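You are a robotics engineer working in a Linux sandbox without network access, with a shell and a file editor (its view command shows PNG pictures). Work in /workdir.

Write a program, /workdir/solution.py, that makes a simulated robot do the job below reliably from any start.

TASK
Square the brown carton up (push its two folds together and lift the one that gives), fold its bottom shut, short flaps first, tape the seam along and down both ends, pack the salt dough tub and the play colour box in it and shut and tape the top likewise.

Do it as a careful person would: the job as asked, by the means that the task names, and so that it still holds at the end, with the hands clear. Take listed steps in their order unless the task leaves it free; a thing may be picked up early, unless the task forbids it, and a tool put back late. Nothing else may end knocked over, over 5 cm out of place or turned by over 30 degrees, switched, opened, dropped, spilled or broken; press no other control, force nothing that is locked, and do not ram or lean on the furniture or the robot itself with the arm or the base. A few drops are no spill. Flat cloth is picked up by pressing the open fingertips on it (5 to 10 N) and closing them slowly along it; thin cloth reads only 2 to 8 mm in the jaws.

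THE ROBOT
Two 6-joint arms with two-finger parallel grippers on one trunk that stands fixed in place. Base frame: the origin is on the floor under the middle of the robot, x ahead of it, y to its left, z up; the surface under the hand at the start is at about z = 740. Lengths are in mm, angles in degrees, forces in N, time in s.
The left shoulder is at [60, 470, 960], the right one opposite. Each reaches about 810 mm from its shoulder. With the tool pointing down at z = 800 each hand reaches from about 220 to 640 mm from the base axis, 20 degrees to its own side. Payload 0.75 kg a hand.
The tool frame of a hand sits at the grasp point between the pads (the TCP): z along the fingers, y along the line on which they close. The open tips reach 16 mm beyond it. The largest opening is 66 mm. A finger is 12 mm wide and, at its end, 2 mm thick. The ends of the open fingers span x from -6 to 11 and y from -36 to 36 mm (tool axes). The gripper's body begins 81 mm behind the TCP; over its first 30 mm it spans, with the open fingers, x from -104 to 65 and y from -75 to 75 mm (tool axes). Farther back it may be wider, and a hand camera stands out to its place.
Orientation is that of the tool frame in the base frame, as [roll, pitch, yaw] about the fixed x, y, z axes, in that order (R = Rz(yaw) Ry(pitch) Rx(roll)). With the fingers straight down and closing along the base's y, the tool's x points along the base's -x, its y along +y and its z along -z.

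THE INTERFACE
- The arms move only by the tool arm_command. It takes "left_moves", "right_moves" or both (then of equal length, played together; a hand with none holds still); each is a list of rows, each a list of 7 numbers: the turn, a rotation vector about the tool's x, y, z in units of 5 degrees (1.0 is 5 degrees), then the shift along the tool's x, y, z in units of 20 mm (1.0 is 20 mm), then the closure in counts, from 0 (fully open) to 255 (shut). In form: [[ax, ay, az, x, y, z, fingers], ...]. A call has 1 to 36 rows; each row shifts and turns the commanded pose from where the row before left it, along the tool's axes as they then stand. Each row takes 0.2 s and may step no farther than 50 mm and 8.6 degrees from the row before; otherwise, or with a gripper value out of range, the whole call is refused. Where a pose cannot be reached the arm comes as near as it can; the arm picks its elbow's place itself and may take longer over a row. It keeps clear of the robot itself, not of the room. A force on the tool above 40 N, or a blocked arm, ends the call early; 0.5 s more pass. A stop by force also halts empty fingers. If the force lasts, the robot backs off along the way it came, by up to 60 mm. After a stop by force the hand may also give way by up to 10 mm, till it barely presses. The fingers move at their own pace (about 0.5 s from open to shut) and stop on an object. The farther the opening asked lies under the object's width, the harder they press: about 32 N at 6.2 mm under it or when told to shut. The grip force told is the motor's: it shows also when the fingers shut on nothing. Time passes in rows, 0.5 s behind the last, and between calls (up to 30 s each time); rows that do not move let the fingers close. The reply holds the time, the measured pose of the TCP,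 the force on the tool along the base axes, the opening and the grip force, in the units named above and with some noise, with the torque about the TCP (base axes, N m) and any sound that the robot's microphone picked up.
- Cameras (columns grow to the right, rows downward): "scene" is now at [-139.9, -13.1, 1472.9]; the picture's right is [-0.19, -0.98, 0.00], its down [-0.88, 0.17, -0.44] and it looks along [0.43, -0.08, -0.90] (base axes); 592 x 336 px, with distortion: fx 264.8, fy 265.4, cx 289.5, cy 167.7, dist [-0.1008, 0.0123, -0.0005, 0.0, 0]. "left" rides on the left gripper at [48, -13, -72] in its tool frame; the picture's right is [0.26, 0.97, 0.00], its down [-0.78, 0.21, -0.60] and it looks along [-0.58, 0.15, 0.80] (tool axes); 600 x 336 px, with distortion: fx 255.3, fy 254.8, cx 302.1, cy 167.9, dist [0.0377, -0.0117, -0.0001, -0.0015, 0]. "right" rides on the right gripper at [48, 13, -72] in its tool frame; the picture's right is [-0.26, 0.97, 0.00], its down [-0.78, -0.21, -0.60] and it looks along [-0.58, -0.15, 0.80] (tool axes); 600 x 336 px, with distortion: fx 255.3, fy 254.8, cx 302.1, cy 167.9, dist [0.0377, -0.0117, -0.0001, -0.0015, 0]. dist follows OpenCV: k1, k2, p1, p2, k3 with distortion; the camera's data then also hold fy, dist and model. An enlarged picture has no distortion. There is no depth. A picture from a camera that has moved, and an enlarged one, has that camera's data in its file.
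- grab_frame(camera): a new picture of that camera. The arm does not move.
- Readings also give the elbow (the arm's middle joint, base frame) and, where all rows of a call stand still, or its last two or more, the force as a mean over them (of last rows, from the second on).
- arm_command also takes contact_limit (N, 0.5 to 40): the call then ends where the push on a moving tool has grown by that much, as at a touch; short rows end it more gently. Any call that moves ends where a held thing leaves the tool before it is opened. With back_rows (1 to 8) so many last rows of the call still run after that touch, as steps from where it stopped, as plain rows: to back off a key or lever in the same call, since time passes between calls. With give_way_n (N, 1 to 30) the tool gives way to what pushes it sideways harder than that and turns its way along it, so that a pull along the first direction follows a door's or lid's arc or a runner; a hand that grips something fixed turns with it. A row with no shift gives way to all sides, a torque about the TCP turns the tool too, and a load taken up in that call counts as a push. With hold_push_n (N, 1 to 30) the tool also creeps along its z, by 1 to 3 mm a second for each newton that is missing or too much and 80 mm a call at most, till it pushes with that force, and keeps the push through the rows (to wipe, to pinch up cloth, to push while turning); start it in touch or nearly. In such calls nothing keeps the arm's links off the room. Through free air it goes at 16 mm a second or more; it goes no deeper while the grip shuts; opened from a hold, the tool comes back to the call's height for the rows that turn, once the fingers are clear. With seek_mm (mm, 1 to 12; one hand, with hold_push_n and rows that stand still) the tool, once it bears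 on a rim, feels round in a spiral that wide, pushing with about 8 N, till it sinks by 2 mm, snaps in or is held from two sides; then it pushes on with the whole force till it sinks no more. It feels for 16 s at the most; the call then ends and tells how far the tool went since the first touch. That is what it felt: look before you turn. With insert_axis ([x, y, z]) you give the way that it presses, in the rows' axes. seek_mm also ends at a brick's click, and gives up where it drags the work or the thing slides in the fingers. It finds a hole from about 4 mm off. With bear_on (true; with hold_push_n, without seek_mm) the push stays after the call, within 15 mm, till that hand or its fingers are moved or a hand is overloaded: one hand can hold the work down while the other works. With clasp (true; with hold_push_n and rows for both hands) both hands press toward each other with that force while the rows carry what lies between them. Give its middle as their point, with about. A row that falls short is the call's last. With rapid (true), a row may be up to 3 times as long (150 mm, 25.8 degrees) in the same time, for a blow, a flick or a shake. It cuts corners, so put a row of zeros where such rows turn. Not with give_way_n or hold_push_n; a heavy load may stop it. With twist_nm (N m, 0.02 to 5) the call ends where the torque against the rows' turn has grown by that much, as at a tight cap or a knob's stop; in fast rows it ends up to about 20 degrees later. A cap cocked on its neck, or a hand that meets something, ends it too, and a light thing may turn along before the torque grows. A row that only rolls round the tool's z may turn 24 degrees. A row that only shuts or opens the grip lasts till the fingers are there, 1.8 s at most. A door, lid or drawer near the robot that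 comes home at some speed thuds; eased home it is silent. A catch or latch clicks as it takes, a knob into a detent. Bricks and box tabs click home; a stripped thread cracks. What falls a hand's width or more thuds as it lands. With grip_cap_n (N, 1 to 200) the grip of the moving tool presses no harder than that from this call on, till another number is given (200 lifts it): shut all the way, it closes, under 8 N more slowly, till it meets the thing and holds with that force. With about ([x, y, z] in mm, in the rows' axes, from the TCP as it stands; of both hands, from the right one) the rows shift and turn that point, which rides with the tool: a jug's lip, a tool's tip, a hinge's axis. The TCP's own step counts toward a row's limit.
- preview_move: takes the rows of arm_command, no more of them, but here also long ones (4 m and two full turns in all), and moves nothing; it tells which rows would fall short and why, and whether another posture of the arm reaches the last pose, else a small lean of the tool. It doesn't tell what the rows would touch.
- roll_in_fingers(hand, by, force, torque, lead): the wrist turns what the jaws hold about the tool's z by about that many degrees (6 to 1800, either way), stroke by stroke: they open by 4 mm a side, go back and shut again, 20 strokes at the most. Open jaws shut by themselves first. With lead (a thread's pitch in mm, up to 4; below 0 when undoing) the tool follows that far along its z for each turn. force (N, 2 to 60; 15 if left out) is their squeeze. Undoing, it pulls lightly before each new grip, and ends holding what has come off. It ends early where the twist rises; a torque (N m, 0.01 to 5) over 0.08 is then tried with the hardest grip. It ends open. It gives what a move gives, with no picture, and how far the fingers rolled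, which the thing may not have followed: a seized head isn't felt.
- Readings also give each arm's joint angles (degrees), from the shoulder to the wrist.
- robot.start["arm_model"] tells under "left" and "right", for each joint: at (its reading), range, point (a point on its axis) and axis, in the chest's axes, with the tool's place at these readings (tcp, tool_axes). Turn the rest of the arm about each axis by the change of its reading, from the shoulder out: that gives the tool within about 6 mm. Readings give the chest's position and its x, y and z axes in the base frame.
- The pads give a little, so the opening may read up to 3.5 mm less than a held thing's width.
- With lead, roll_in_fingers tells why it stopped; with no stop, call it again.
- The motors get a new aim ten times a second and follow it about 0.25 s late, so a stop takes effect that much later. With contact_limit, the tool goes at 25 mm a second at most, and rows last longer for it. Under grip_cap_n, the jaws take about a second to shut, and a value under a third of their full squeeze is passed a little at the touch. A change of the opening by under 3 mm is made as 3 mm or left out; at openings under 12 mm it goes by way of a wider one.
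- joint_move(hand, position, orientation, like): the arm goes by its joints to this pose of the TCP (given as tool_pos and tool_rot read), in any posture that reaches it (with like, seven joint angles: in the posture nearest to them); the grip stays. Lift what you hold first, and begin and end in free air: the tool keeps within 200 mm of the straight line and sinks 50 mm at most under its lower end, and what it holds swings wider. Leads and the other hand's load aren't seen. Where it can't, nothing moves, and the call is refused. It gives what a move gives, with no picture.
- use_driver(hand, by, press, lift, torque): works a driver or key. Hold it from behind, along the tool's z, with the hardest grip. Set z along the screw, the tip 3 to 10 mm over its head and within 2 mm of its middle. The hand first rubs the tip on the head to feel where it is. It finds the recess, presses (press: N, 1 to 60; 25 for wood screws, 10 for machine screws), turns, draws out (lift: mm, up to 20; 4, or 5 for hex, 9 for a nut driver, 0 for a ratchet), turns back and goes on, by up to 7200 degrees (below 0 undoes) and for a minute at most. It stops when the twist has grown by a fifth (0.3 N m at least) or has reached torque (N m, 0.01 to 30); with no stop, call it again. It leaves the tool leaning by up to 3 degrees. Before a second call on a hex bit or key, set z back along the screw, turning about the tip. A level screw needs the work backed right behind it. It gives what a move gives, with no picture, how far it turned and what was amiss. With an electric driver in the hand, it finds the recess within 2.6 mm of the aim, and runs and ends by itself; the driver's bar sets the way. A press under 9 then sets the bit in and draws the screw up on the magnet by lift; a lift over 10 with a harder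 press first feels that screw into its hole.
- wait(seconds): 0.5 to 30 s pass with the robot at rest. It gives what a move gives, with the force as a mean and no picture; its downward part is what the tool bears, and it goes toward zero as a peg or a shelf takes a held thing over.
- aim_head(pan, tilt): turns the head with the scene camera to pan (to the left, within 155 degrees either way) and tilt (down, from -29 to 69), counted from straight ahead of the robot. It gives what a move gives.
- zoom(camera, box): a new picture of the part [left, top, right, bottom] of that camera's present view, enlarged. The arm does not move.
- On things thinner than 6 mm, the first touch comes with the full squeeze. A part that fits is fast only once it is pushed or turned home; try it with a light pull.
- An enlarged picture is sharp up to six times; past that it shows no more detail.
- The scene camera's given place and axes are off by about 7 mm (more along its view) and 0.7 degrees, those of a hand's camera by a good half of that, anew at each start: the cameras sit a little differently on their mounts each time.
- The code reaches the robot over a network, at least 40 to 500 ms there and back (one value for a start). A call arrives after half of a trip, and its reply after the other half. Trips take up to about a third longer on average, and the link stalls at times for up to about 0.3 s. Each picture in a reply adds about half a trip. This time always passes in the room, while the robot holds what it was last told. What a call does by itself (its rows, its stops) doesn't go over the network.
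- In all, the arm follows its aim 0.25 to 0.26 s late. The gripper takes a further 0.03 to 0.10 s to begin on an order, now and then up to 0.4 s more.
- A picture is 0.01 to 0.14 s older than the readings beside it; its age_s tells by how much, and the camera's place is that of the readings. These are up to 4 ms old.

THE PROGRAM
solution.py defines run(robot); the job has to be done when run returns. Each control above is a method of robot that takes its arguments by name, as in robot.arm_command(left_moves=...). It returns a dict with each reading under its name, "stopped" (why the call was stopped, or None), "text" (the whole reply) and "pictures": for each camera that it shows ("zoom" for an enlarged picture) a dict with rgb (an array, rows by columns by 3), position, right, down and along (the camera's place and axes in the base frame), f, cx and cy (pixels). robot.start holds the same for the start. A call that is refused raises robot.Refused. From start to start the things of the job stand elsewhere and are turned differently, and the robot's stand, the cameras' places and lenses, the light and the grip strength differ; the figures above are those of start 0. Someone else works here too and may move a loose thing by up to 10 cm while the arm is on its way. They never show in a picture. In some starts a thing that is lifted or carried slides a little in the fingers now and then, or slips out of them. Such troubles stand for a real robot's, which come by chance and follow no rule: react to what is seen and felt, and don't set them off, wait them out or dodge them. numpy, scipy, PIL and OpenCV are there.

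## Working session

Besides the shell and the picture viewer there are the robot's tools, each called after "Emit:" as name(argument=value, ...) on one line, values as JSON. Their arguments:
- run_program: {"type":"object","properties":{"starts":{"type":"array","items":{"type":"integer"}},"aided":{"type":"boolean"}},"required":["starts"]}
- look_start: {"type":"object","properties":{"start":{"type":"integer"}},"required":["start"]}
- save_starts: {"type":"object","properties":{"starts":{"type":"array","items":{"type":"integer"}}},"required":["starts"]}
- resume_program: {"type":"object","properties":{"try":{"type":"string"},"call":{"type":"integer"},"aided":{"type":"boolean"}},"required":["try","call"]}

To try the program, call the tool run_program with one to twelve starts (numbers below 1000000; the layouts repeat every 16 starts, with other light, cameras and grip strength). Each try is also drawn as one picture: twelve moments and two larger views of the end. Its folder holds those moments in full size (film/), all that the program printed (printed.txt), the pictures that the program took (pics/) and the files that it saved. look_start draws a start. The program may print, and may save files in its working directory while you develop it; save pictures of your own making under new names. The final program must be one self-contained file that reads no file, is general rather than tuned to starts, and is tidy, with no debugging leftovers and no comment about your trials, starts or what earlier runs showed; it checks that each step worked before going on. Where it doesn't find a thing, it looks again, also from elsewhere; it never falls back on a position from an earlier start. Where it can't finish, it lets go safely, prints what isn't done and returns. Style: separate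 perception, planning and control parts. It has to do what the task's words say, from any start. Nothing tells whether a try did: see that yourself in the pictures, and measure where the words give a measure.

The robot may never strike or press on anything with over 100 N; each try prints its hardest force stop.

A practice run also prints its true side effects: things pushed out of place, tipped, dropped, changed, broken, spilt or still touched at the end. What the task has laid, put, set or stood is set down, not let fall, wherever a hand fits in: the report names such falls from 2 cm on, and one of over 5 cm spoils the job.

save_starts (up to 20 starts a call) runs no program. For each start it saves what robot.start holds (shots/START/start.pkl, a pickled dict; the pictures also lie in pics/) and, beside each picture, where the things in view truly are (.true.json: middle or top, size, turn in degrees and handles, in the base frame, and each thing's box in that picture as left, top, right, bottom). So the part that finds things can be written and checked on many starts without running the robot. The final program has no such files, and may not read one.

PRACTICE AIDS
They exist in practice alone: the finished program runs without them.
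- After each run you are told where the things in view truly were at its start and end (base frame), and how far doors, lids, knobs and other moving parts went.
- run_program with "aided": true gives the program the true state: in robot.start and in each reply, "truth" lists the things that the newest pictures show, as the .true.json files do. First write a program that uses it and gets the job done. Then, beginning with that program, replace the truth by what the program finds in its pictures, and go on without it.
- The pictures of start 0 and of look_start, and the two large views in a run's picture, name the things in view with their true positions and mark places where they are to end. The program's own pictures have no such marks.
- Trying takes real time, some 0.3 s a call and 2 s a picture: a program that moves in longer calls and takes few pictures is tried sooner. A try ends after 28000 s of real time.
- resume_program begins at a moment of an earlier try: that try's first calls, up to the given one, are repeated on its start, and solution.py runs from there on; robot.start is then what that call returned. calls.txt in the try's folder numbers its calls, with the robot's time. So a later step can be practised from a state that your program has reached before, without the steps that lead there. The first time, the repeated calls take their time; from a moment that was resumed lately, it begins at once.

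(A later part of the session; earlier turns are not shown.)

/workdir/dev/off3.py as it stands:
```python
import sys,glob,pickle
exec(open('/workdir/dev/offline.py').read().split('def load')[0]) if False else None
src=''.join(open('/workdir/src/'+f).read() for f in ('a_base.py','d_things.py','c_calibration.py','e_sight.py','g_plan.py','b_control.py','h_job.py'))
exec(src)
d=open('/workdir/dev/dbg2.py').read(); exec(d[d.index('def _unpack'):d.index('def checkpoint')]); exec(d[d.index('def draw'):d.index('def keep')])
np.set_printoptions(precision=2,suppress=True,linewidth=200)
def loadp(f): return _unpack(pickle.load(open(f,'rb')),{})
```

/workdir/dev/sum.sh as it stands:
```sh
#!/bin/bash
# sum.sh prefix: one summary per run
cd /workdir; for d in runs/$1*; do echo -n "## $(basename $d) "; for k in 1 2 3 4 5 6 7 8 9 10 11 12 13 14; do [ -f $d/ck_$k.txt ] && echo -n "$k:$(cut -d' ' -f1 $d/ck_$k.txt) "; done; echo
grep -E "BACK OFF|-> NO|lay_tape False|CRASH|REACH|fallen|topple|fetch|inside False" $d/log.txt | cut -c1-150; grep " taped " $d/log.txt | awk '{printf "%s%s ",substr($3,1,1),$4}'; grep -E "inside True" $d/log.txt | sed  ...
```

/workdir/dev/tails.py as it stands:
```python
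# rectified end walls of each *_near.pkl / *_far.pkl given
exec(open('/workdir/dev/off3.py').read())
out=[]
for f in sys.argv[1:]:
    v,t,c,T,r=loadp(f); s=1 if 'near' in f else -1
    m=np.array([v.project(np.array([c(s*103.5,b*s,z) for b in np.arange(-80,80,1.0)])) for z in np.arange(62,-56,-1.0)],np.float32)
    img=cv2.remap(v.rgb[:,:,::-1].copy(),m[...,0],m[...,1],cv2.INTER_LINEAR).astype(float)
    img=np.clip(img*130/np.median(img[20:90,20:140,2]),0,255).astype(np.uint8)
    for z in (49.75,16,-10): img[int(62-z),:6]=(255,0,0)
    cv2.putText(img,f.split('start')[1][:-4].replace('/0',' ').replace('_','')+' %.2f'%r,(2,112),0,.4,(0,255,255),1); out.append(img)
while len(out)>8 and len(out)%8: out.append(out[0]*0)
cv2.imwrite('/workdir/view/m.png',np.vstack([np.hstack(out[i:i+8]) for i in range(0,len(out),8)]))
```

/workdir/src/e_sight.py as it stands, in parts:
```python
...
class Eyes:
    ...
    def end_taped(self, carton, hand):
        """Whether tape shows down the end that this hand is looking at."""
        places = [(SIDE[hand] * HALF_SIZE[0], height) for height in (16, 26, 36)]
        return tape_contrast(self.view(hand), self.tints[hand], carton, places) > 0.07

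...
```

Emit:
run_program(starts=[103,104,105,106,107,108,109,110], aided=true)

```text
start 103: the program ran to its end; ended at 1156 s after 742 calls; force stops 0; side effects: none; picture: runs/142_start103/film.png
truly, at the start (base frame, mm): brown carton middle [486.0, -39.0, 742.0], turned -114.0 degrees; salt dough tub middle [358.0, 200.0, 771.0], turned 104.0 degrees; brown carton inside top [447.0, -22.0, 813.0], turned -114.0 degrees; play colour box middle [471.0, 240.0, 765.0], turned -55.0 degrees; brown carton back bottom flap middle [352.0, -132.0, 751.0], turned to 0.0 degrees (shut 90.0, open 0.0); brown carton back wall middle [428.0, -167.0, 751.0], turned to 178.0 degrees (shut 90.0, open 0.0); brown carton front bottom flap middle [409.0, -5.0, 742.0], turned to 0.0 degrees (shut 90.0, open 0.0); brown carton left bottom flap middle [425.0, 21.0, 748.0], turned to 0.0 degrees (shut 90.0, open 0.0); noodle die middle [378.0, 450.0, 747.0], turned 90.0 degrees; pin cap middle [473.0, 450.0, 749.0], turned 90.0 degrees; brown carton left wall middle [498.0, -12.0, 748.0], turned to 2.0 degrees (shut 90.0, open 0.0); brown carton back top flap middle [505.0, -201.0, 751.0], turned to 0.0 degrees (shut 90.0, open 0.0); press piston middle [578.0, 445.0, 777.0], turned 90.0 degrees; star die middle [388.0, 540.0, 747.0], turned 90.0 degrees; brown carton front top flap middle [562.0, -73.0, 742.0], turned to 0.0 degrees (shut 90.0, open 0.0); brown carton left top flap middle [571.0, -44.0, 748.0], turned to 0.0 degrees (shut 90.0, open 0.0)
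truly, at the end (base frame, mm): brown carton middle [425.0, -60.0, 790.0], turned -45.0 degrees; noodle die middle [378.0, 450.0, 747.0], turned 90.0 degrees; brown carton right top flap middle [422.0, -160.0, 834.0], turned to 90.0 degrees (shut 90.0, open 0.0); brown carton back top flap middle [352.0, -139.0, 838.0], turned to 90.2 degrees (shut 90.0, open 0.0); pin cap middle [473.0, 450.0, 749.0], turned 90.0 degrees; brown carton back wall middle [327.0, -165.0, 790.0], turned to 92.0 degrees (shut 90.0, open 0.0); brown carton right wall middle [448.0, -184.0, 790.0], turned to 88.0 degrees (shut 90.0, open 0.0); red tape gun middle [532.0, -361.0, 769.0], turned 20.0 degrees; star die middle [388.0, 540.0, 747.0], turned 90.0 degrees; lever knob middle [483.0, 540.0, 757.0], turned 90.0 degrees; press piston middle [578.0, 445.0, 777.0], turned 90.0 degrees; brown carton front top flap middle [399.0, -85.0, 838.0], turned to 90.3 degrees (shut 90.0, open 0.0); brown carton left top flap middle [329.0, -65.0, 834.0], turned to 90.0 degrees (shut 90.0, open 0.0); press barrel middle [588.0, 535.0, 775.0], turned 90.0 degrees; brown carton left wall middle [303.0, -40.0, 790.0], turned to 88.0 degrees (shut 90.0, open 0.0)
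truly, parts that move: brown carton back bottom flap turns from 90 (shut) to 0 (open) degrees: 0 at the start, -6.6 to 90.4 on the way, 90 at the end; brown carton back wall turns from 90 (shut) to 0 (open) degrees: 178 at the start, 45 to 178 on the way, 92 at the end; brown carton front bottom flap turns from 90 (shut) to 0 (open) degrees: 0 at the start, -3.4 to 90.4 on the way, 90 at the end; brown carton left bottom flap turns from 90 (shut) to 0 (open) degrees: 0 at the start, -0.6 to 95.8 on the way, 89.7 at the end; brown carton left wall turns from 90 (shut) to 0 (open) degrees: 2 at the start, 2 to 135 on the way, 88 at the end; brown carton back top flap turns from 90 (shut) to 0 (open) degrees: 0 at the start, -1.4 to 90.3 on the way, 90.2 at the end; brown carton front top flap turns from 90 (shut) to 0 (open) degrees: 0 at the start, -0.3 to 90.4 on the way, 90.3 at the end; brown carton left top flap turns from 90 (shut) to 0 (open) degrees: 0 at the start, -1.4 to 98.6 on the way, 90 at the end

start 104: the program ran to its end; ended at 1212 s after 718 calls; force stops 0; side effects: none; picture: runs/142_start104/film.png
truly, at the start (base frame, mm): brown carton middle [482.0, -61.0, 742.0], turned -67.0 degrees; salt dough tub middle [392.0, 213.0, 771.0], turned 165.0 degrees; brown carton inside top [444.0, -77.0, 813.0], turned -67.0 degrees; play colour box middle [493.0, 262.0, 765.0], turned 35.0 degrees; brown carton left bottom flap middle [397.0, -63.0, 748.0], turned to 0.0 degrees (shut 90.0, open 0.0); brown carton front bottom flap middle [405.0, -93.0, 742.0], turned to 0.0 degrees (shut 90.0, open 0.0); brown carton left wall middle [471.0, -33.0, 748.0], turned to 2.0 degrees (shut 90.0, open 0.0); brown carton back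 bottom flap middle [459.0, -222.0, 751.0], turned to 0.0 degrees (shut 90.0, open 0.0); brown carton left top flap middle [545.0, -2.0, 748.0], turned to 0.0 degrees (shut 90.0, open 0.0); brown carton back wall middle [536.0, -190.0, 751.0], turned to 178.0 degrees (shut 90.0, open 0.0); brown carton front top flap middle [560.0, -29.0, 742.0], turned to 0.0 degrees (shut 90.0, open 0.0); brown carton back top flap middle [614.0, -158.0, 751.0], turned to 0.0 degrees (shut 90.0, open 0.0); noodle die middle [378.0, 350.0, 747.0], turned 90.0 degrees; pin cap middle [473.0, 350.0, 749.0], turned 90.0 degrees; star die middle [388.0, 440.0, 747.0], turned 90.0 degrees
truly, at the end (base frame, mm): brown carton middle [415.0, -63.0, 790.0], turned -46.0 degrees; noodle die middle [378.0, 350.0, 747.0], turned 90.0 degrees; star die middle [388.0, 440.0, 747.0], turned 90.0 degrees; pin cap middle [473.0, 350.0, 749.0], turned 90.0 degrees; brown carton right top flap middle [410.0, -164.0, 834.0], turned to 90.0 degrees (shut 90.0, open 0.0); brown carton back top flap middle [341.0, -142.0, 838.0], turned to 90.2 degrees (shut 90.0, open 0.0); lever knob middle [483.0, 440.0, 757.0], turned 90.0 degrees; brown carton back wall middle [315.0, -166.0, 790.0], turned to 92.6 degrees (shut 90.0, open 0.0); brown carton right wall middle [436.0, -189.0, 790.0], turned to 87.4 degrees (shut 90.0, open 0.0); red tape gun middle [521.0, -428.0, 769.0], turned -6.0 degrees; press piston middle [578.0, 345.0, 777.0], turned 90.0 degrees; brown carton front top flap middle [390.0, -88.0, 838.0], turned to 90.3 degrees (shut 90.0, open 0.0); press barrel middle [588.0, 435.0, 775.0], turned 90.0 degrees; brown carton left top flap middle [321.0, -66.0, 834.0], turned to 90.0 degrees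 (shut 90.0, open 0.0); press stand middle [536.0, 565.0, 837.0], turned -90.0 degrees; brown carton left wall middle [295.0, -41.0, 790.0], turned to 87.4 degrees (shut 90.0, open 0.0)
truly, parts that move: brown carton left bottom flap turns from 90 (shut) to 0 (open) degrees: 0 at the start, -1.1 to 98 on the way, 89.7 at the end; brown carton front bottom flap turns from 90 (shut) to 0 (open) degrees: 0 at the start, -2.4 to 90.4 on the way, 90 at the end; brown carton left wall turns from 90 (shut) to 0 (open) degrees: 2 at the start, 2 to 135 on the way, 87.4 at the end; brown carton back bottom flap turns from 90 (shut) to 0 (open) degrees: 0 at the start, -5.6 to 90.4 on the way, 90 at the end; brown carton left top flap turns from 90 (shut) to 0 (open) degrees: 0 at the start, -1.4 to 95.9 on the way, 90 at the end; brown carton back wall turns from 90 (shut) to 0 (open) degrees: 178 at the start, 45 to 178 on the way, 92.6 at the end; brown carton front top flap turns from 90 (shut) to 0 (open) degrees: 0 at the start, -2.3 to 90.4 on the way, 90.3 at the end; brown carton back top flap turns from 90 (shut) to 0 (open) degrees: 0 at the start, -2.4 to 90.3 on the way, 90.2 at the end

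start 105: the program ran to its end; ended at 970 s after 636 calls; force stops 0; side effects: none; picture: runs/142_start105/film.png
truly, at the start (base frame, mm): brown carton middle [283.0, -87.0, 742.0], turned -88.0 degrees; salt dough tub middle [347.0, 111.0, 771.0], turned 157.0 degrees; brown carton inside top [241.0, -89.0, 813.0], turned -88.0 degrees; play colour box middle [456.0, 36.0, 765.0], turned -143.0 degrees; brown carton back top flap middle [372.0, -224.0, 751.0], turned to 0.0 degrees (shut 90.0, open 0.0); brown carton back wall middle [289.0, -227.0, 751.0], turned to 178.0 degrees (shut 90.0, open 0.0); brown carton front top flap middle [367.0, -84.0, 742.0], turned to 0.0 degrees (shut 90.0, open 0.0); brown carton left top flap middle [362.0, -54.0, 748.0], turned to 0.0 degrees (shut 90.0, open 0.0); pin cap middle [373.0, 250.0, 749.0], turned 90.0 degrees; noodle die middle [278.0, 250.0, 747.0], turned 90.0 degrees; brown carton left wall middle [282.0, -57.0, 748.0], turned to 2.0 degrees (shut 90.0, open 0.0); press piston middle [478.0, 245.0, 777.0], turned 90.0 degrees; brown carton back bottom flap middle [205.0, -230.0, 751.0], turned to 0.0 degrees (shut 90.0, open 0.0); carton leaflet middle [645.0, -233.0, 873.0], turned -90.0 degrees; brown carton left bottom flap middle [202.0, -60.0, 748.0], turned to 0.0 degrees (shut 90.0, open 0.0); lever knob middle [383.0, 340.0, 757.0], turned 90.0 degrees
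truly, at the end (base frame, mm): brown carton middle [402.0, -67.0, 790.0], turned -46.0 degrees; lever knob middle [383.0, 340.0, 757.0], turned 90.0 degrees; star die middle [288.0, 340.0, 747.0], turned 90.0 degrees; pin cap middle [372.0, 250.0, 749.0], turned 91.0 degrees; press barrel middle [488.0, 335.0, 775.0], turned 90.0 degrees; noodle die middle [278.0, 250.0, 747.0], turned 90.0 degrees; press stand middle [435.0, 465.0, 837.0], turned -90.0 degrees; press piston middle [484.0, 251.0, 777.0], turned 89.0 degrees; brown carton right top flap middle [397.0, -167.0, 834.0], turned to 90.9 degrees (shut 90.0, open 0.0); brown carton back top flap middle [328.0, -146.0, 838.0], turned to 90.2 degrees (shut 90.0, open 0.0); brown carton right wall middle [423.0, -192.0, 790.0], turned to 87.6 degrees (shut 90.0, open 0.0); brown carton back wall middle [302.0, -170.0, 790.0], turned to 92.4 degrees (shut 90.0, open 0.0); red tape gun middle [446.0, -588.0, 769.0], turned 10.0 degrees; pivot pin middle [393.0, 595.0, 780.0], turned 90.0 degrees; brown carton front top flap middle [376.0, -91.0, 838.0], turned to 90.3 degrees (shut 90.0, open 0.0); pin block middle [393.0, 595.0, 762.0], turned -90.0 degrees
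truly, parts that move: brown carton back top flap turns from 90 (shut) to 0 (open) degrees: 0 at the start, -2 to 90.4 on the way, 90.2 at the end; brown carton back wall turns from 90 (shut) to 0 (open) degrees: 178 at the start, 45 to 178 on the way, 92.4 at the end; brown carton front top flap turns from 90 (shut) to 0 (open) degrees: 0 at the start, -2.6 to 90.4 on the way, 90.3 at the end; brown carton left top flap turns from 90 (shut) to 0 (open) degrees: 0 at the start, -0.8 to 90.9 on the way, 90 at the end; brown carton left wall turns from 90 (shut) to 0 (open) degrees: 2 at the start, 2 to 135 on the way, 87.6 at the end; brown carton back bottom flap turns from 90 (shut) to 0 (open) degrees: 0 at the start, -10.4 to 90.4 on the way, 90 at the end; brown carton left bottom flap turns from 90 (shut) to 0 (open) degrees: 0 at the start, -1.1 to 97.3 on the way, 89.7 at the end; brown carton front bottom flap turns from 90 (shut) to 0 (open) degrees: 0 at the start, -1.7 to 90.4 on the way, 90 at the end

start 106: the program ran to its end; ended at 981 s after 627 calls; force stops 0; side effects: none; picture: runs/142_start106/film.png
truly, at the start (base frame, mm): brown carton middle [365.0, -69.0, 742.0], turned -111.0 degrees; salt dough tub middle [327.0, 167.0, 771.0], turned 158.0 degrees; brown carton inside top [326.0, -54.0, 813.0], turned -111.0 degrees; play colour box middle [461.0, 174.0, 765.0], turned 99.0 degrees; brown carton left bottom flap middle [301.0, -12.0, 748.0], turned to 0.0 degrees (shut 90.0, open 0.0); brown carton left wall middle [376.0, -41.0, 748.0], turned to 2.0 degrees (shut 90.0, open 0.0); brown carton back bottom flap middle [237.0, -169.0, 751.0], turned to 0.0 degrees (shut 90.0, open 0.0); brown carton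 front bottom flap middle [287.0, -39.0, 742.0], turned to 0.0 degrees (shut 90.0, open 0.0); brown carton back wall middle [315.0, -199.0, 751.0], turned to 178.0 degrees (shut 90.0, open 0.0); press piston middle [478.0, 395.0, 777.0], turned 90.0 degrees; pin cap middle [373.0, 400.0, 749.0], turned 90.0 degrees; brown carton left top flap middle [451.0, -69.0, 748.0], turned to 0.0 degrees (shut 90.0, open 0.0); noodle die middle [278.0, 400.0, 747.0], turned 90.0 degrees; brown carton back top flap middle [393.0, -230.0, 751.0], turned to 0.0 degrees (shut 90.0, open 0.0); brown carton front top flap middle [443.0, -99.0, 742.0], turned to 0.0 degrees (shut 90.0, open 0.0); lever knob middle [383.0, 490.0, 757.0], turned 90.0 degrees
truly, at the end (base frame, mm): brown carton middle [395.0, -60.0, 790.0], turned -47.0 degrees; red tape gun middle [423.0, -392.0, 769.0], turned 26.0 degrees; pin cap middle [373.0, 400.0, 749.0], turned 90.0 degrees; noodle die middle [278.0, 400.0, 747.0], turned 90.0 degrees; press piston middle [478.0, 395.0, 777.0], turned 90.0 degrees; lever knob middle [383.0, 490.0, 757.0], turned 90.0 degrees; star die middle [288.0, 490.0, 747.0], turned 90.0 degrees; brown carton right top flap middle [389.0, -160.0, 834.0], turned to 90.0 degrees (shut 90.0, open 0.0); brown carton back top flap middle [321.0, -138.0, 838.0], turned to 90.2 degrees (shut 90.0, open 0.0); press barrel middle [488.0, 485.0, 775.0], turned 90.0 degrees; brown carton right wall middle [415.0, -185.0, 790.0], turned to 87.5 degrees (shut 90.0, open 0.0); brown carton back wall middle [295.0, -162.0, 790.0], turned to 92.5 degrees (shut 90.0, open 0.0); brown carton front top flap middle [369.0, -84.0, 838.0], turned to 90.3 degrees (shut 90.0, open 0.0); press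 stand middle [436.0, 615.0, 837.0], turned -90.0 degrees; brown carton left top flap middle [301.0, -62.0, 834.0], turned to 90.0 degrees (shut 90.0, open 0.0); dough press leaflet middle [697.0, 425.0, 873.0], turned -90.0 degrees
truly, parts that move: brown carton left bottom flap turns from 90 (shut) to 0 (open) degrees: 0 at the start, -1.3 to 102.5 on the way, 89.7 at the end; brown carton left wall turns from 90 (shut) to 0 (open) degrees: 2 at the start, 2 to 135 on the way, 87.5 at the end; brown carton back bottom flap turns from 90 (shut) to 0 (open) degrees: 0 at the start, -11.3 to 90.4 on the way, 90 at the end; brown carton front bottom flap turns from 90 (shut) to 0 (open) degrees: 0 at the start, -1.6 to 90.4 on the way, 90 at the end; brown carton back wall turns from 90 (shut) to 0 (open) degrees: 178 at the start, 45 to 178 on the way, 92.5 at the end; brown carton left top flap turns from 90 (shut) to 0 (open) degrees: 0 at the start, -0.7 to 96.4 on the way, 90 at the end; brown carton back top flap turns from 90 (shut) to 0 (open) degrees: 0 at the start, -2.5 to 90.4 on the way, 90.2 at the end; brown carton front top flap turns from 90 (shut) to 0 (open) degrees: 0 at the start, -2.2 to 90.4 on the way, 90.3 at the end

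start 107: the program ran to its end; ended at 1134 s after 630 calls; force stops 0; side effects: none; picture: runs/142_start107/film.png
truly, at the start (base frame, mm): brown carton middle [403.0, -195.0, 742.0], turned -90.0 degrees; salt dough tub middle [414.0, 79.0, 771.0], turned 88.0 degrees; brown carton inside top [361.0, -195.0, 813.0], turned -90.0 degrees; play colour box middle [519.0, -40.0, 765.0], turned -175.0 degrees; brown carton back wall middle [403.0, -335.0, 751.0], turned to 178.0 degrees (shut 90.0, open 0.0); brown carton back bottom flap middle [319.0, -335.0, 751.0], turned to 0.0 degrees (shut 90.0, open 0.0); brown carton back top flap middle [487.0, -335.0, 751.0], turned to 0.0 degrees (shut 90.0, open 0.0); brown carton front bottom flap middle [319.0, -195.0, 742.0], turned to 0.0 degrees (shut 90.0, open 0.0); brown carton left wall middle [403.0, -165.0, 748.0], turned to 2.0 degrees (shut 90.0, open 0.0); brown carton left bottom flap middle [323.0, -165.0, 748.0], turned to 0.0 degrees (shut 90.0, open 0.0); brown carton front top flap middle [487.0, -195.0, 742.0], turned to 0.0 degrees (shut 90.0, open 0.0); brown carton left top flap middle [483.0, -165.0, 748.0], turned to 0.0 degrees (shut 90.0, open 0.0); noodle die middle [328.0, 250.0, 747.0], turned 90.0 degrees; pin cap middle [423.0, 250.0, 749.0], turned 90.0 degrees; press piston middle [528.0, 245.0, 777.0], turned 90.0 degrees; red tape gun middle [442.0, -571.0, 769.0], turned 10.0 degrees
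truly, at the end (base frame, mm): brown carton middle [394.0, -66.0, 790.0], turned -47.0 degrees; star die middle [338.0, 340.0, 747.0], turned 90.0 degrees; lever knob middle [433.0, 340.0, 757.0], turned 90.0 degrees; noodle die middle [328.0, 250.0, 747.0], turned 90.0 degrees; pin cap middle [423.0, 250.0, 749.0], turned 90.0 degrees; brown carton right top flap middle [388.0, -166.0, 834.0], turned to 90.0 degrees (shut 90.0, open 0.0); brown carton back top flap middle [319.0, -144.0, 838.0], turned to 90.2 degrees (shut 90.0, open 0.0); press barrel middle [538.0, 335.0, 775.0], turned 90.0 degrees; brown carton right wall middle [413.0, -192.0, 790.0], turned to 87.7 degrees (shut 90.0, open 0.0); press stand middle [485.0, 465.0, 837.0], turned -90.0 degrees; red tape gun middle [450.0, -568.0, 769.0], turned 9.0 degrees; brown carton back wall middle [293.0, -168.0, 790.0], turned to 92.3 degrees (shut 90.0, open 0.0); press piston middle [528.0, 245.0, 777.0], turned 90.0 degrees; pivot pin middle [443.0, 595.0, 780.0], turned 90.0 degrees; brown carton front top flap middle [368.0, -90.0, 838.0], turned to 90.3 degrees (shut 90.0, open 0.0); catch dish middle [328.0, 590.0, 751.0], turned 90.0 degrees
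truly, parts that move: brown carton back wall turns from 90 (shut) to 0 (open) degrees: 178 at the start, 45 to 178 on the way, 92.3 at the end; brown carton back bottom flap turns from 90 (shut) to 0 (open) degrees: 0 at the start, -11.1 to 90.4 on the way, 90 at the end; brown carton back top flap turns from 90 (shut) to 0 (open) degrees: 0 at the start, -2.1 to 90.4 on the way, 90.2 at the end; brown carton front bottom flap turns from 90 (shut) to 0 (open) degrees: 0 at the start, -1.3 to 90.4 on the way, 90 at the end; brown carton left wall turns from 90 (shut) to 0 (open) degrees: 2 at the start, 2 to 135 on the way, 87.7 at the end; brown carton left bottom flap turns from 90 (shut) to 0 (open) degrees: 0 at the start, -0.9 to 100.4 on the way, 89.7 at the end; brown carton front top flap turns from 90 (shut) to 0 (open) degrees: 0 at the start, -1.9 to 90.3 on the way, 90.3 at the end; brown carton left top flap turns from 90 (shut) to 0 (open) degrees: 0 at the start, -1.4 to 96.8 on the way, 90 at the end

start 108: the program ran to its end; ended at 982 s after 604 calls; force stops 0; side effects: none; picture: runs/142_start108/film.png
truly, at the start (base frame, mm): brown carton middle [403.0, 5.0, 742.0], turned -90.0 degrees; salt dough tub middle [442.0, 196.0, 771.0], turned 13.0 degrees; brown carton inside top [361.0, 5.0, 813.0], turned -90.0 degrees; play colour box middle [466.0, 296.0, 765.0], turned -91.0 degrees; brown carton back bottom flap middle [319.0, -135.0, 751.0], turned to 0.0 degrees (shut 90.0, open 0.0); brown carton front bottom flap middle [319.0, 5.0, 742.0], turned to 0.0 degrees (shut 90.0, open 0.0); brown carton left bottom flap middle [323.0, 35.0, 748.0], turned to 0.0 degrees (shut 90.0, open 0.0); brown carton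 back wall middle [403.0, -135.0, 751.0], turned to 178.0 degrees (shut 90.0, open 0.0); brown carton left wall middle [403.0, 35.0, 748.0], turned to 2.0 degrees (shut 90.0, open 0.0); pin cap middle [423.0, 450.0, 749.0], turned 90.0 degrees; noodle die middle [328.0, 450.0, 747.0], turned 90.0 degrees; press piston middle [528.0, 445.0, 777.0], turned 90.0 degrees; brown carton left top flap middle [483.0, 35.0, 748.0], turned to 0.0 degrees (shut 90.0, open 0.0); brown carton back top flap middle [487.0, -135.0, 751.0], turned to 0.0 degrees (shut 90.0, open 0.0); brown carton front top flap middle [487.0, 5.0, 742.0], turned to 0.0 degrees (shut 90.0, open 0.0); lever knob middle [433.0, 540.0, 757.0], turned 90.0 degrees
truly, at the end (base frame, mm): brown carton middle [391.0, -67.0, 790.0], turned -46.0 degrees; noodle die middle [328.0, 450.0, 747.0], turned 90.0 degrees; red tape gun middle [454.0, -379.0, 769.0], turned 1.0 degrees; pin cap middle [423.0, 450.0, 749.0], turned 90.0 degrees; brown carton right top flap middle [387.0, -167.0, 834.0], turned to 90.0 degrees (shut 90.0, open 0.0); brown carton back top flap middle [317.0, -145.0, 838.0], turned to 90.2 degrees (shut 90.0, open 0.0); brown carton right wall middle [412.0, -191.0, 790.0], turned to 87.9 degrees (shut 90.0, open 0.0); brown carton back wall middle [292.0, -170.0, 790.0], turned to 92.1 degrees (shut 90.0, open 0.0); star die middle [338.0, 540.0, 747.0], turned 90.0 degrees; press piston middle [528.0, 445.0, 777.0], turned 90.0 degrees; lever knob middle [433.0, 540.0, 757.0], turned 90.0 degrees; brown carton front top flap middle [366.0, -91.0, 838.0], turned to 90.3 degrees (shut 90.0, open 0.0); press barrel middle [538.0, 535.0, 775.0], turned 90.0 degrees; brown carton left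 top flap middle [296.0, -70.0, 834.0], turned to 90.0 degrees (shut 90.0, open 0.0); brown carton left wall middle [270.0, -46.0, 790.0], turned to 87.9 degrees (shut 90.0, open 0.0); press stand middle [485.0, 665.0, 837.0], turned -90.0 degrees
truly, parts that move: brown carton back bottom flap turns from 90 (shut) to 0 (open) degrees: 0 at the start, -10.7 to 90.4 on the way, 90 at the end; brown carton front bottom flap turns from 90 (shut) to 0 (open) degrees: 0 at the start, -1.2 to 90.4 on the way, 90 at the end; brown carton left bottom flap turns from 90 (shut) to 0 (open) degrees: 0 at the start, -1 to 98.3 on the way, 89.7 at the end; brown carton back wall turns from 90 (shut) to 0 (open) degrees: 178 at the start, 45 to 178 on the way, 92.1 at the end; brown carton left wall turns from 90 (shut) to 0 (open) degrees: 2 at the start, 2 to 135 on the way, 87.9 at the end; brown carton left top flap turns from 90 (shut) to 0 (open) degrees: 0 at the start, -1 to 91.8 on the way, 90 at the end; brown carton back top flap turns from 90 (shut) to 0 (open) degrees: 0 at the start, -1.2 to 90.4 on the way, 90.2 at the end; brown carton front top flap turns from 90 (shut) to 0 (open) degrees: 0 at the start, -2.3 to 90.4 on the way, 90.3 at the end

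start 109: the program ran to its end; ended at 1167 s after 607 calls; force stops 0; side effects: none; picture: runs/142_start109/film.png
truly, at the start (base frame, mm): brown carton middle [472.0, -160.0, 742.0], turned -115.0 degrees; salt dough tub middle [321.0, 33.0, 771.0], turned 117.0 degrees; brown carton inside top [434.0, -142.0, 813.0], turned -115.0 degrees; play colour box middle [523.0, 30.0, 765.0], turned 80.0 degrees; brown carton left bottom flap middle [412.0, -99.0, 748.0], turned to 0.0 degrees (shut 90.0, open 0.0); brown carton front bottom flap middle [396.0, -124.0, 742.0], turned to 0.0 degrees (shut 90.0, open 0.0); brown carton left wall middle [485.0, -132.0, 748.0], turned to 2.0 degrees (shut 90.0, open 0.0); brown carton back bottom flap middle [337.0, -251.0, 751.0], turned to 0.0 degrees (shut 90.0, open 0.0); noodle die middle [328.0, 300.0, 747.0], turned 90.0 degrees; brown carton back wall middle [413.0, -287.0, 751.0], turned to 178.0 degrees (shut 90.0, open 0.0); pin cap middle [423.0, 300.0, 749.0], turned 90.0 degrees; press piston middle [528.0, 295.0, 777.0], turned 90.0 degrees; brown carton back top flap middle [489.0, -322.0, 751.0], turned to 0.0 degrees (shut 90.0, open 0.0); brown carton left top flap middle [557.0, -166.0, 748.0], turned to 0.0 degrees (shut 90.0, open 0.0); brown carton front top flap middle [548.0, -195.0, 742.0], turned to 0.0 degrees (shut 90.0, open 0.0); star die middle [338.0, 390.0, 747.0], turned 90.0 degrees
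truly, at the end (base frame, mm): brown carton middle [397.0, -61.0, 790.0], turned -46.0 degrees; noodle die middle [328.0, 300.0, 747.0], turned 90.0 degrees; star die middle [338.0, 390.0, 747.0], turned 90.0 degrees; lever knob middle [433.0, 390.0, 757.0], turned 90.0 degrees; pin cap middle [423.0, 300.0, 749.0], turned 90.0 degrees; red tape gun middle [447.0, -498.0, 769.0], turned 2.0 degrees; brown carton right top flap middle [391.0, -161.0, 834.0], turned to 90.0 degrees (shut 90.0, open 0.0); press piston middle [528.0, 295.0, 777.0], turned 90.0 degrees; brown carton back top flap middle [322.0, -139.0, 838.0], turned to 90.2 degrees (shut 90.0, open 0.0); press barrel middle [538.0, 385.0, 775.0], turned 90.0 degrees; brown carton right wall middle [417.0, -186.0, 790.0], turned to 88.3 degrees (shut 90.0, open 0.0); brown carton back wall middle [296.0, -163.0, 790.0], turned to 91.7 degrees (shut 90.0, open 0.0); press stand middle [485.0, 515.0, 837.0], turned -90.0 degrees; brown carton front top flap middle [371.0, -86.0, 838.0], turned to 90.3 degrees (shut 90.0, open 0.0); brown carton left top flap middle [301.0, -64.0, 834.0], turned to 90.0 degrees (shut 90.0, open 0.0); pivot pin middle [443.0, 645.0, 780.0], turned 90.0 degrees
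truly, parts that move: brown carton left bottom flap turns from 90 (shut) to 0 (open) degrees: 0 at the start, -0.7 to 101.7 on the way, 89.7 at the end; brown carton front bottom flap turns from 90 (shut) to 0 (open) degrees: 0 at the start, 0 to 90.4 on the way, 90 at the end; brown carton left wall turns from 90 (shut) to 0 (open) degrees: 2 at the start, 2 to 135 on the way, 88.3 at the end; brown carton back bottom flap turns from 90 (shut) to 0 (open) degrees: 0 at the start, -10.4 to 90.4 on the way, 90 at the end; brown carton back wall turns from 90 (shut) to 0 (open) degrees: 178 at the start, 45 to 178 on the way, 91.7 at the end; brown carton back top flap turns from 90 (shut) to 0 (open) degrees: 0 at the start, -0.6 to 90.3 on the way, 90.2 at the end; brown carton left top flap turns from 90 (shut) to 0 (open) degrees: 0 at the start, -1.2 to 94.8 on the way, 90 at the end; brown carton front top flap turns from 90 (shut) to 0 (open) degrees: 0 at the start, -2.6 to 90.4 on the way, 90.3 at the end

start 110: the program ran to its end; ended at 1157 s after 696 calls; force stops 0; side effects: none; picture: runs/142_start110/film.png
truly, at the start (base frame, mm): brown carton middle [482.0, -152.0, 742.0], turned -139.0 degrees; salt dough tub middle [338.0, 45.0, 771.0], turned -177.0 degrees; brown carton inside top [455.0, -121.0, 813.0], turned -139.0 degrees; play colour box middle [340.0, 219.0, 765.0], turned -21.0 degrees; brown carton back wall middle [376.0, -244.0, 751.0], turned to 178.0 degrees (shut 90.0, open 0.0); brown carton back bottom flap middle [321.0, -180.0, 751.0], turned to 0.0 degrees (shut 90.0, open 0.0); brown carton back top flap middle [431.0, -307.0, 751.0], turned to 0.0 degrees (shut 90.0, open 0.0); brown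 carton front bottom flap middle [427.0, -89.0, 742.0], turned to 0.0 degrees (shut 90.0, open 0.0); brown carton left wall middle [505.0, -133.0, 748.0], turned to 2.0 degrees (shut 90.0, open 0.0); brown carton left bottom flap middle [453.0, -72.0, 748.0], turned to 0.0 degrees (shut 90.0, open 0.0); brown carton front top flap middle [537.0, -216.0, 742.0], turned to 0.0 degrees (shut 90.0, open 0.0); brown carton left top flap middle [557.0, -193.0, 748.0], turned to 0.0 degrees (shut 90.0, open 0.0); red tape gun middle [469.0, -436.0, 769.0], turned -1.0 degrees; noodle die middle [328.0, 350.0, 747.0], turned 90.0 degrees; pin cap middle [423.0, 350.0, 749.0], turned 90.0 degrees; press piston middle [528.0, 345.0, 777.0], turned 90.0 degrees
truly, at the end (base frame, mm): brown carton middle [396.0, -70.0, 790.0], turned -48.0 degrees; noodle die middle [328.0, 350.0, 747.0], turned 90.0 degrees; pin cap middle [423.0, 350.0, 749.0], turned 90.0 degrees; star die middle [338.0, 440.0, 747.0], turned 90.0 degrees; lever knob middle [433.0, 440.0, 757.0], turned 90.0 degrees; red tape gun middle [469.0, -437.0, 769.0], turned -3.0 degrees; brown carton right top flap middle [388.0, -170.0, 834.0], turned to 90.0 degrees (shut 90.0, open 0.0); press piston middle [528.0, 345.0, 777.0], turned 90.0 degrees; brown carton back top flap middle [320.0, -147.0, 838.0], turned to 90.2 degrees (shut 90.0, open 0.0); brown carton right wall middle [413.0, -195.0, 790.0], turned to 87.7 degrees (shut 90.0, open 0.0); brown carton back wall middle [294.0, -171.0, 790.0], turned to 92.3 degrees (shut 90.0, open 0.0); press barrel middle [538.0, 435.0, 775.0], turned 90.0 degrees; brown carton front top flap middle [370.0, -94.0, 838.0], turned to 90.3 degrees (shut 90.0,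 open 0.0); press stand middle [486.0, 565.0, 837.0], turned -90.0 degrees; brown carton left top flap middle [301.0, -70.0, 834.0], turned to 90.0 degrees (shut 90.0, open 0.0); brown carton left wall middle [276.0, -45.0, 790.0], turned to 87.7 degrees (shut 90.0, open 0.0)
truly, parts that move: brown carton back wall turns from 90 (shut) to 0 (open) degrees: 178 at the start, 45 to 178 on the way, 92.3 at the end; brown carton back bottom flap turns from 90 (shut) to 0 (open) degrees: 0 at the start, -10.3 to 90.3 on the way, 90 at the end; brown carton back top flap turns from 90 (shut) to 0 (open) degrees: 0 at the start, -1.9 to 90.4 on the way, 90.2 at the end; brown carton front bottom flap turns from 90 (shut) to 0 (open) degrees: 0 at the start, -1.7 to 90.4 on the way, 90 at the end; brown carton left wall turns from 90 (shut) to 0 (open) degrees: 2 at the start, 2 to 135 on the way, 87.7 at the end; brown carton left bottom flap turns from 90 (shut) to 0 (open) degrees: 0 at the start, -0.4 to 98.6 on the way, 89.7 at the end; brown carton front top flap turns from 90 (shut) to 0 (open) degrees: 0 at the start, -2.2 to 90.3 on the way, 90.3 at the end; brown carton left top flap turns from 90 (shut) to 0 (open) degrees: 0 at the start, -0.7 to 91.5 on the way, 90 at the end
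```

```bash
cd /workdir; cp -r src bak/src_142; dev/sum.sh 142; for d in runs/142*; do tail -1 $d/log.txt; done; python3 dev/tails.py runs/142_*/*_near.pkl
```

```text
## 142_start103 1:43 2:58 3:122 4:139 5:235 6:253 7:327 8:411 9:499 10:535 11:560 12:572 13:647 14:742 
   67 BACK OFF ('check_hold:1617', ('the salt dough tub is not in the hand',))
   154 lift_fold 10 -2 -> NO
   178 lift_fold 2 8.5 -> NO
   REACH left leave_flap:1842 4
   REACH left rest:1583 4
s0.386 n0.61 f0.363 s0.013 s0.38 n0.306 f0.308 [ 44.3, -23.2, -11. ] [-14.2,  -9.2, -19. ] 
## 142_start104 1:43 2:58 3:76 4:94 5:134 6:149 7:226 8:426 9:480 10:516 11:543 12:556 13:634 14:718 
   238 BACK OFF ('take_gun:2034', ('stopped in row 6 (right hand): the held thing left the tool; the commanded pose is now the
   REACH left leave_flap:1842 4
   REACH left rest:1583 4
s0.354 n0.014 s0.36 n0.434 f0.352 s0.004 s0.349 n0.322 f0.345 [ 44.2, -19.2, -11. ] [-13.2, -10.4, -20. ] 
## 142_start105 1:43 2:58 3:108 4:126 5:169 6:185 7:258 8:342 9:396 10:437 11:463 12:478 13:552 14:636 
s0.342 n0.213 f0.187 s0.009 s0.315 n0.11 f0.192 [ 53. , -14.9, -11. ] [-13.2, -10.4, -20. ] 
## 142_start106 1:43 2:58 3:92 4:109 5:182 6:196 7:267 8:351 9:405 10:438 11:462 12:473 13:546 14:627 
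   135 lift_fold 2 7.7 -> NO
s0.357 n0.334 f0.334 s0.006 s0.353 n0.229 f0.28 [ 57.1, -15.7, -11. ] [ -8., -14., -20.] 
## 142_start107 1:43 2:58 3:109 4:127 5:170 6:185 7:255 8:336 9:390 10:425 11:460 12:471 13:546 14:630 
s0.343 n0.425 f0.302 s0.017 s0.336 n0.195 f0.365 [ 55.1, -15.8, -11. ] [-11.2, -11.3, -21. ] 
## 142_start108 1:43 2:58 3:77 4:79 5:122 6:135 7:212 8:292 9:374 10:411 11:433 12:446 13:520 14:604 
s0.371 n0.484 f0.368 s0.007 s0.377 n0.254 f0.293 [ 51., -14., -11.] [-13.2, -10.4, -19. ] 
## 142_start109 1:43 2:58 3:93 4:122 5:164 6:178 7:251 8:329 9:379 10:412 11:436 12:448 13:523 14:607 
s0.357 n0.389 f0.394 s0.028 s0.345 n0.211 f0.355 [ 61. , -16.7, -11. ] [-10.2,  -4.9, -20. ] 
## 142_start110 1:43 2:58 3:93 4:130 5:236 6:249 7:321 8:405 9:457 10:495 11:531 12:543 13:616 14:696 
   151 lift_fold 2 7.7 -> NO
   176 lift_fold 2 8.5 -> NO
s0.341 n0.475 f0.269 s0.009 s0.339 n0.217 f0.299 [ 56.9, -11.7, -11. ] [-12.2, -10.3, -20. ] 
DONE 1155.9
DONE 1212.0
DONE 970.3
DONE 981.1
DONE 1134.0
DONE 981.6
DONE 1166.6
DONE 1156.5
```

View /workdir/view/m.png

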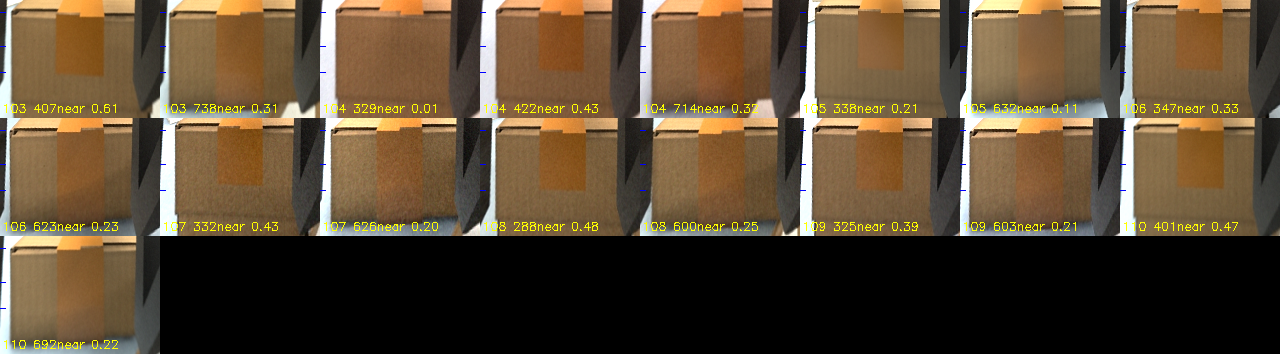

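```bash
cd /workdir && sed -i 's/carton, places) > 0.07/carton, places) > 0.055/' src/e_sight.py; python3 dev/sq.py 142; python3 dev/land.py tape_near_end 142_start104; grep -n "piston" runs/142_start105/log.txt | head; grep -E "see (tub|box)|stations|== ck" runs/142_start105/log.txt | head -40
```

```text
142_start103 160 floor L2.6 R2.5 | hR 10.7 10.5 hL -0.0 -0.2 -0.1 FLz 9 pop None max 2
142_start103 198 floor L2.8 R2.3 | hR 10.5 10.3 hL -0.1 0.1 -0.3 FLz 9 pop 7 max 89
142_start104 97 floor L-1.0 R-1.6 | hR 8.2 8.3 hL -0.1 -0.3 -0.5 FLz 6 pop 6 max 90
142_start105 129 floor L-0.5 R-2.4 | hR 10.0 10.0 hL -0.1 -0.1 -0.2 FLz 7 pop 7 max 89
142_start106 112 floor L1.3 R-0.1 | hR 9.7 10.1 hL 0.1 0.3 0.0 FLz 9 pop None max 2
142_start106 142 floor L1.1 R-0.5 | hR 10.0 10.0 hL 0.3 0.3 -0.0 FLz 3 pop 7 max 86
142_start107 130 floor L-1.0 R-1.0 | hR 9.3 9.4 hL 0.1 -0.2 -0.1 FLz 6 pop 7 max 89
142_start108 82 floor L0.4 R-0.1 | hR 9.3 9.8 hL -0.2 -0.1 -0.4 FLz 5 pop 8 max 87
142_start109 125 floor L-0.3 R-1.8 | hR 10.1 9.7 hL 0.0 -0.1 -0.3 FLz 7 pop 7 max 90
142_start110 133 floor L-0.1 R-0.7 | hR 11.5 11.8 hL 0.0 0.2 0.1 FLz 7 pop None max 2
142_start110 158 floor L0.1 R-0.5 | hR 11.4 11.3 hL -0.4 -0.2 -0.1 FLz 8 pop None max 2
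142_start110 196 floor L-0.1 R-0.4 | hR 9.3 9.6 hL -0.3 0.2 0.1 FLz 8 pop 7 max 89
142 104 299 120,39/42 | 126,37/41 113,38/42 114,33/49 115,35/52 115,13/30 114,-7/10
142 104 392 94,61/51 | 121,36/39 114,38/42r 115,35/50 114,36/51 114,15/31r 115,-7/10r
142 104 686 115,43/44 | 123,37/37 112,38/39r 113,31/46 113,32/48 114,11/26r 114,-10/7rS
== ck 1 call 43 t=62
   49 see tub S [342.4 110.8   0. ]  err [-4.6 -0.2 -0. ]
   51 see box S [447.7  35.3  34.7]  err [-8.3 -0.7 -2.3]
stations [400. -80.] [ 350. -115.] [345.  30.] edge 216.0
== ck 2 call 58 t=68
   59 see tub S [342.4 110.8   0. ]  err [-4.6 -0.2 -0. ]
   61 see tub H [341.4 110.1   0. ]  err [-5.6 -0.9 -0. ]
   75 see tub S [329.4 212.5   0. ]  err [-4.6  0.5 -0. ]
   76 see box S [448.   35.5  35.1]  err [-8.  -0.5 -1.9]
   78 see box H [446.9  31.9  37.3]  err [-9.1 -4.1  0.3]
   93 see box S [425.8 206.5   8.2]  err [-7.2  3.5  8.2]
   95 see box H [424.2 204.1  -0.7]  err [-8.8  1.1 -0.7]
   107 see box S [420.9 203.4   9. ]  err [-7.1  3.4  9. ]
== ck 3 call 108 t=137
== ck 4 call 126 t=164
== ck 5 call 169 t=228
== ck 6 call 185 t=257
== ck 7 call 258 t=367
== ck 8 call 342 t=520
== ck 9 call 396 t=593
   398 see tub S [329.5 212.6   0. ]  err [-4.5  0.6 -0. ]
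   416 see tub H [328.5 211.9   0. ]  err [-5.5 -0.1 -0. ]
== ck 10 call 437 t=651
   439 see box S [420.7 219.3  -5.5]  err [-8.3  0.3  4.5]
   441 see box H [418.4 220.   -9.3]  err [-10.6   1.    0.7]
== ck 11 call 463 t=687
== ck 12 call 478 t=710
== ck 13 call 552 t=820
== ck 14 call 636 t=970
```

```bash
cd /workdir && cat dev/sq.py; python3 dev/rec.py 142_start103 140 180 lrf | cut -c1-150
```

```text
"""statistics of lift_fold attempts"""
import sys; sys.path.insert(0,'/workdir/dev')
from rec import *
import os
for d in sorted(glob.glob('/workdir/runs/*/rec.pkl')):
    run=d.split('/')[-2]
    if len(sys.argv)>1 and not any(run.startswith(a) for a in sys.argv[1:]): continue
    R=[]; f=open(d,'rb')
    while len(R)<420:
        try: R.append(pickle.load(f))
        except Exception: break
    groups=[]; cur=None
    for r in R:
        if isinstance(r,dict) and any(s.startswith('lift_fold') for s in r['stack']):
            if cur is None: cur=[]; groups.append(cur)
            cur.append(r)
        else: cur=None
    for g in groups:
        st=[r for r in g if r['stopped']]
        i0=max([i for i,r in enumerate(g) if r['stopped']][:2] or [0]); rest=g[i0+1:]; ln=lambda r:int(r['stack'][0].split(':')[1]); l0=ln(rest[0]) if rest else 0; sq=[r for r in rest if ln(r)>=l0+10]
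        if len(st)<2 or len(sq)<6: continue
        o=lambda r:(r['arms']['right']['p']+r['arms']['right']['R']@np.array([0,-33,16]))[2]
        l=lambda r:(r['arms']['left']['p']+r['arms']['left']['R']@np.array([0,0,16]))[2]
        lw=[r['truth'].get('brown carton left wall',{}).get('now',np.nan) for r in sq]
        cz=lambda r:r['truth'].get('brown carton',{}).get('centre',[0,0,np.nan])[2]
        pop=next((i for i,a in enumerate(lw) if a>5),None)
        print(run,g[0]['n'],f"floor L{l(st[0])-740:.1f} R{o(st[1])-740:.1f} | hR {o(sq[0])-o(st[1]):.1f} {o(sq[1])-o(st[1]):.1f} hL {l(sq[0])-l(st[0]):.1f} {l(sq[1])-l(st[0]):.1f} {l(sq[5])-l(st[0]):.1f} FLz {sq[1]['arms']['left']['F'][2]:.0f} pop {pop} max {np.nanmax(lw):.0f}")
140 attempt:1769 B400,16,742,0 L-71,326,246 e0,0,0 F-2,2,-3 R-71,-417,248 e0,0,0 F-5,-2,-4 bw178
141 lift_fold:1699 B400,16,742,0 L-6,120,168 e0,-1,0 F-8,4,0 R-19,-224,168 e0,1,0 F-6,-5,-1 bw178
142 lift_fold:1700 B400,16,742,0 L-7,110,21 e0,0,1 F-6,5,5 R-22,-224,34 e-3,1,-2 F1,1,4 bw178
143 lift_fold:1702 B400,16,742,0 L-7,110,1 e0,0,-19 F-1,1,1 R-22,-225,33 e-3,0,-2 F0,0,-1 bw178 STOP
144 lift_fold:1707 B400,16,742,0 L-4,107,1 e3,5,0 F-9,10,10 R-16,-216,26 e3,2,5 F-6,-5,4 bw178
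145 lift_fold:1707 B400,16,742,0 L-4,106,1 e3,5,0 F-7,10,10 R-16,-216,21 e3,2,4 F-5,-4,2 bw178
146 lift_fold:1707 B400,16,742,0 L-4,106,1 e3,5,0 F-7,10,10 R-18,-216,19 e1,2,2 F-4,-5,0 bw178
147 lift_fold:1707 B400,16,742,0 L-4,106,1 e3,4,0 F-7,9,9 R-17,-216,23 e2,3,3 F-5,-5,2 bw178
148 lift_fold:1712 B400,16,742,0 L-2,103,0 e5,8,0 F-7,6,5 R-16,-209,23 e3,2,5 F-6,-5,2 bw178
149 lift_fold:1722 B400,16,742,0 L-2,101,1 e5,6,0 F-5,12,11 R-17,-206,23 e1,6,4 F-4,-3,3 bw178
150 lift_fold:1723 B400,16,742,0 L-5,96,1 e2,0,0 F-4,10,8 R-18,-201,25 e0,11,6 F-5,-5,2 bw178
151 lift_fold:1727 B397,8,742,2 L-7,96,1 e-7,-7,0 F-5,6,6 R-22,-190,35 e0,11,6 F1,-1,-6 bw178
152 lift_fold:1732 B397,8,742,2 L-7,96,1 e-7,-7,0 F-5,5,6 R-24,-196,23 e-1,7,5 F0,1,3 bw178
153 lift_fold:1734 B397,8,742,2 L-1,111,16 e-1,0,0 F5,-6,-7 R-22,-218,22 e2,1,3 F6,5,-5 bw178
154 lift_fold:1735 B397,8,742,2 L5,181,167 e0,0,0 F-1,0,-6 R-22,-219,143 e2,-1,4 F0,0,-6 bw178
155 rest:1583 B397,8,742,2 L5,181,168 e0,0,1 F0,0,-6 R-21,-219,162 e2,0,4 F1,1,-5 bw178
156 rest:1584 B397,8,742,2 L-55,333,248 e0,-1,0 F7,-3,1 R-82,-407,249 e-1,-1,1 F6,2,2 bw178
157 rest:1586 B397,8,742,2 L-55,334,248 e0,-1,0 F0,0,0 R-82,-407,249 e-1,-1,1 F6,2,1 bw178
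158 attempt:1769 B397,8,742,2 L-55,334,248 e0,0,0 F0,0,0 R-82,-407,249 e-1,-1,1 F6,2,1 bw178
159 find:1566 B397,8,742,2 L-55,334,248 e0,0,0 F0,0,0 R-82,-407,249 e-1,-1,1 F6,2,1 bw178
160 lift_fold:1699 B397,8,742,2 L-4,117,167 e1,-1,-1 F-6,5,1 R5,-229,183 e0,1,5 F-7,-5,-1 bw178
161 lift_fold:1700 B397,8,742,2 L-5,109,19 e-1,0,-1 F-5,5,5 R5,-227,31 e1,3,4 F0,-1,3 bw178
162 lift_fold:1702 B397,8,742,2 L-3,108,1 e1,0,-19 F1,0,0 R5,-228,31 e0,1,3 F-2,-2,0 bw178 STOP
163 lift_fold:1702 B397,8,742,2 L-4,108,1 e0,0,0 F1,0,0 R5,-228,8 e1,2,-20 F-4,-1,1 bw178 STOP
164 lift_fold:1707 B397,8,742,2 L-2,106,1 e2,7,0 F-8,10,9 R12,-221,14 e8,2,-2 F-6,-4,2 bw178
165 lift_fold:1707 B397,8,742,2 L-2,105,1 e2,6,0 F-7,10,8 R10,-221,13 e6,1,-5 F-4,-3,0 bw178
166 lift_fold:1707 B397,8,742,2 L-2,105,1 e2,6,0 F-6,10,8 R10,-220,17 e6,2,-4 F-6,-3,1 bw178
167 lift_fold:1707 B397,8,742,2 L-2,105,0 e2,6,0 F-5,9,8 R9,-220,16 e5,2,-4 F-5,-4,0 bw178
168 lift_fold:1712 B397,8,742,2 L0,102,0 e4,9,0 F-8,13,13 R11,-213,19 e7,2,-2 F-7,-3,4 bw178
169 lift_fold:1722 B396,13,742,3 L4,95,1 e5,7,0 F-7,15,10 R6,-214,19 e5,7,-2 F-6,-4,3 bw178
170 lift_fold:1723 B396,9,742,4 L3,95,0 e3,3,0 F-5,13,9 R3,-213,18 e5,4,-2 F-7,-8,2 bw178
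171 lift_fold:1727 B396,7,742,4 L0,95,1 e-1,-1,0 F7,-5,-3 R-1,-197,35 e1,14,0 F1,-1,-5 bw178
172 lift_fold:1727 B396,7,742,4 L0,95,1 e-1,-1,0 F7,-4,-4 R-1,-195,49 e1,13,-1 F0,0,-5 bw178
173 lift_fold:1727 B395,3,742,5 L-5,95,1 e-9,-5,0 F6,-5,-3 R-6,-185,50 e-1,20,1 F1,0,-5 bw178
174 lift_fold:1732 B394,3,742,5 L-5,96,1 e-9,-5,0 F2,-4,-2 R-1,-192,51 e3,13,1 F2,2,-5 bw178
175 lift_fold:1732 B394,3,742,5 L-5,96,0 e-9,-4,0 F2,-4,-1 R-1,-200,34 e3,8,-1 F1,1,4 bw178
176 lift_fold:1732 B394,3,743,5 t1 L-5,96,-1 e-9,-4,0 F1,-4,0 R-1,-200,17 e3,8,-2 F0,2,4 bw178
177 lift_fold:1734 B394,2,742,5 L5,111,16 e0,2,0 F5,-5,-7 R2,-221,17 e6,1,-3 F8,6,-5 bw178
178 lift_fold:1735 B394,2,742,5 L8,182,168 e2,3,2 F-1,0,-5 R2,-224,139 e6,-2,-2 F1,-1,-6 bw178
179 rest:1583 B394,2,742,5 L8,182,169 e2,3,2 F-3,0,-5 R0,-223,156 e4,-1,-2 F0,1,-5 bw178
180 rest:1584 B394,2,742,5 L-33,343,251 e1,1,3 F2,0,-3 R-97,-396,240 e2,-1,-8 F8,3,0 bw178
```

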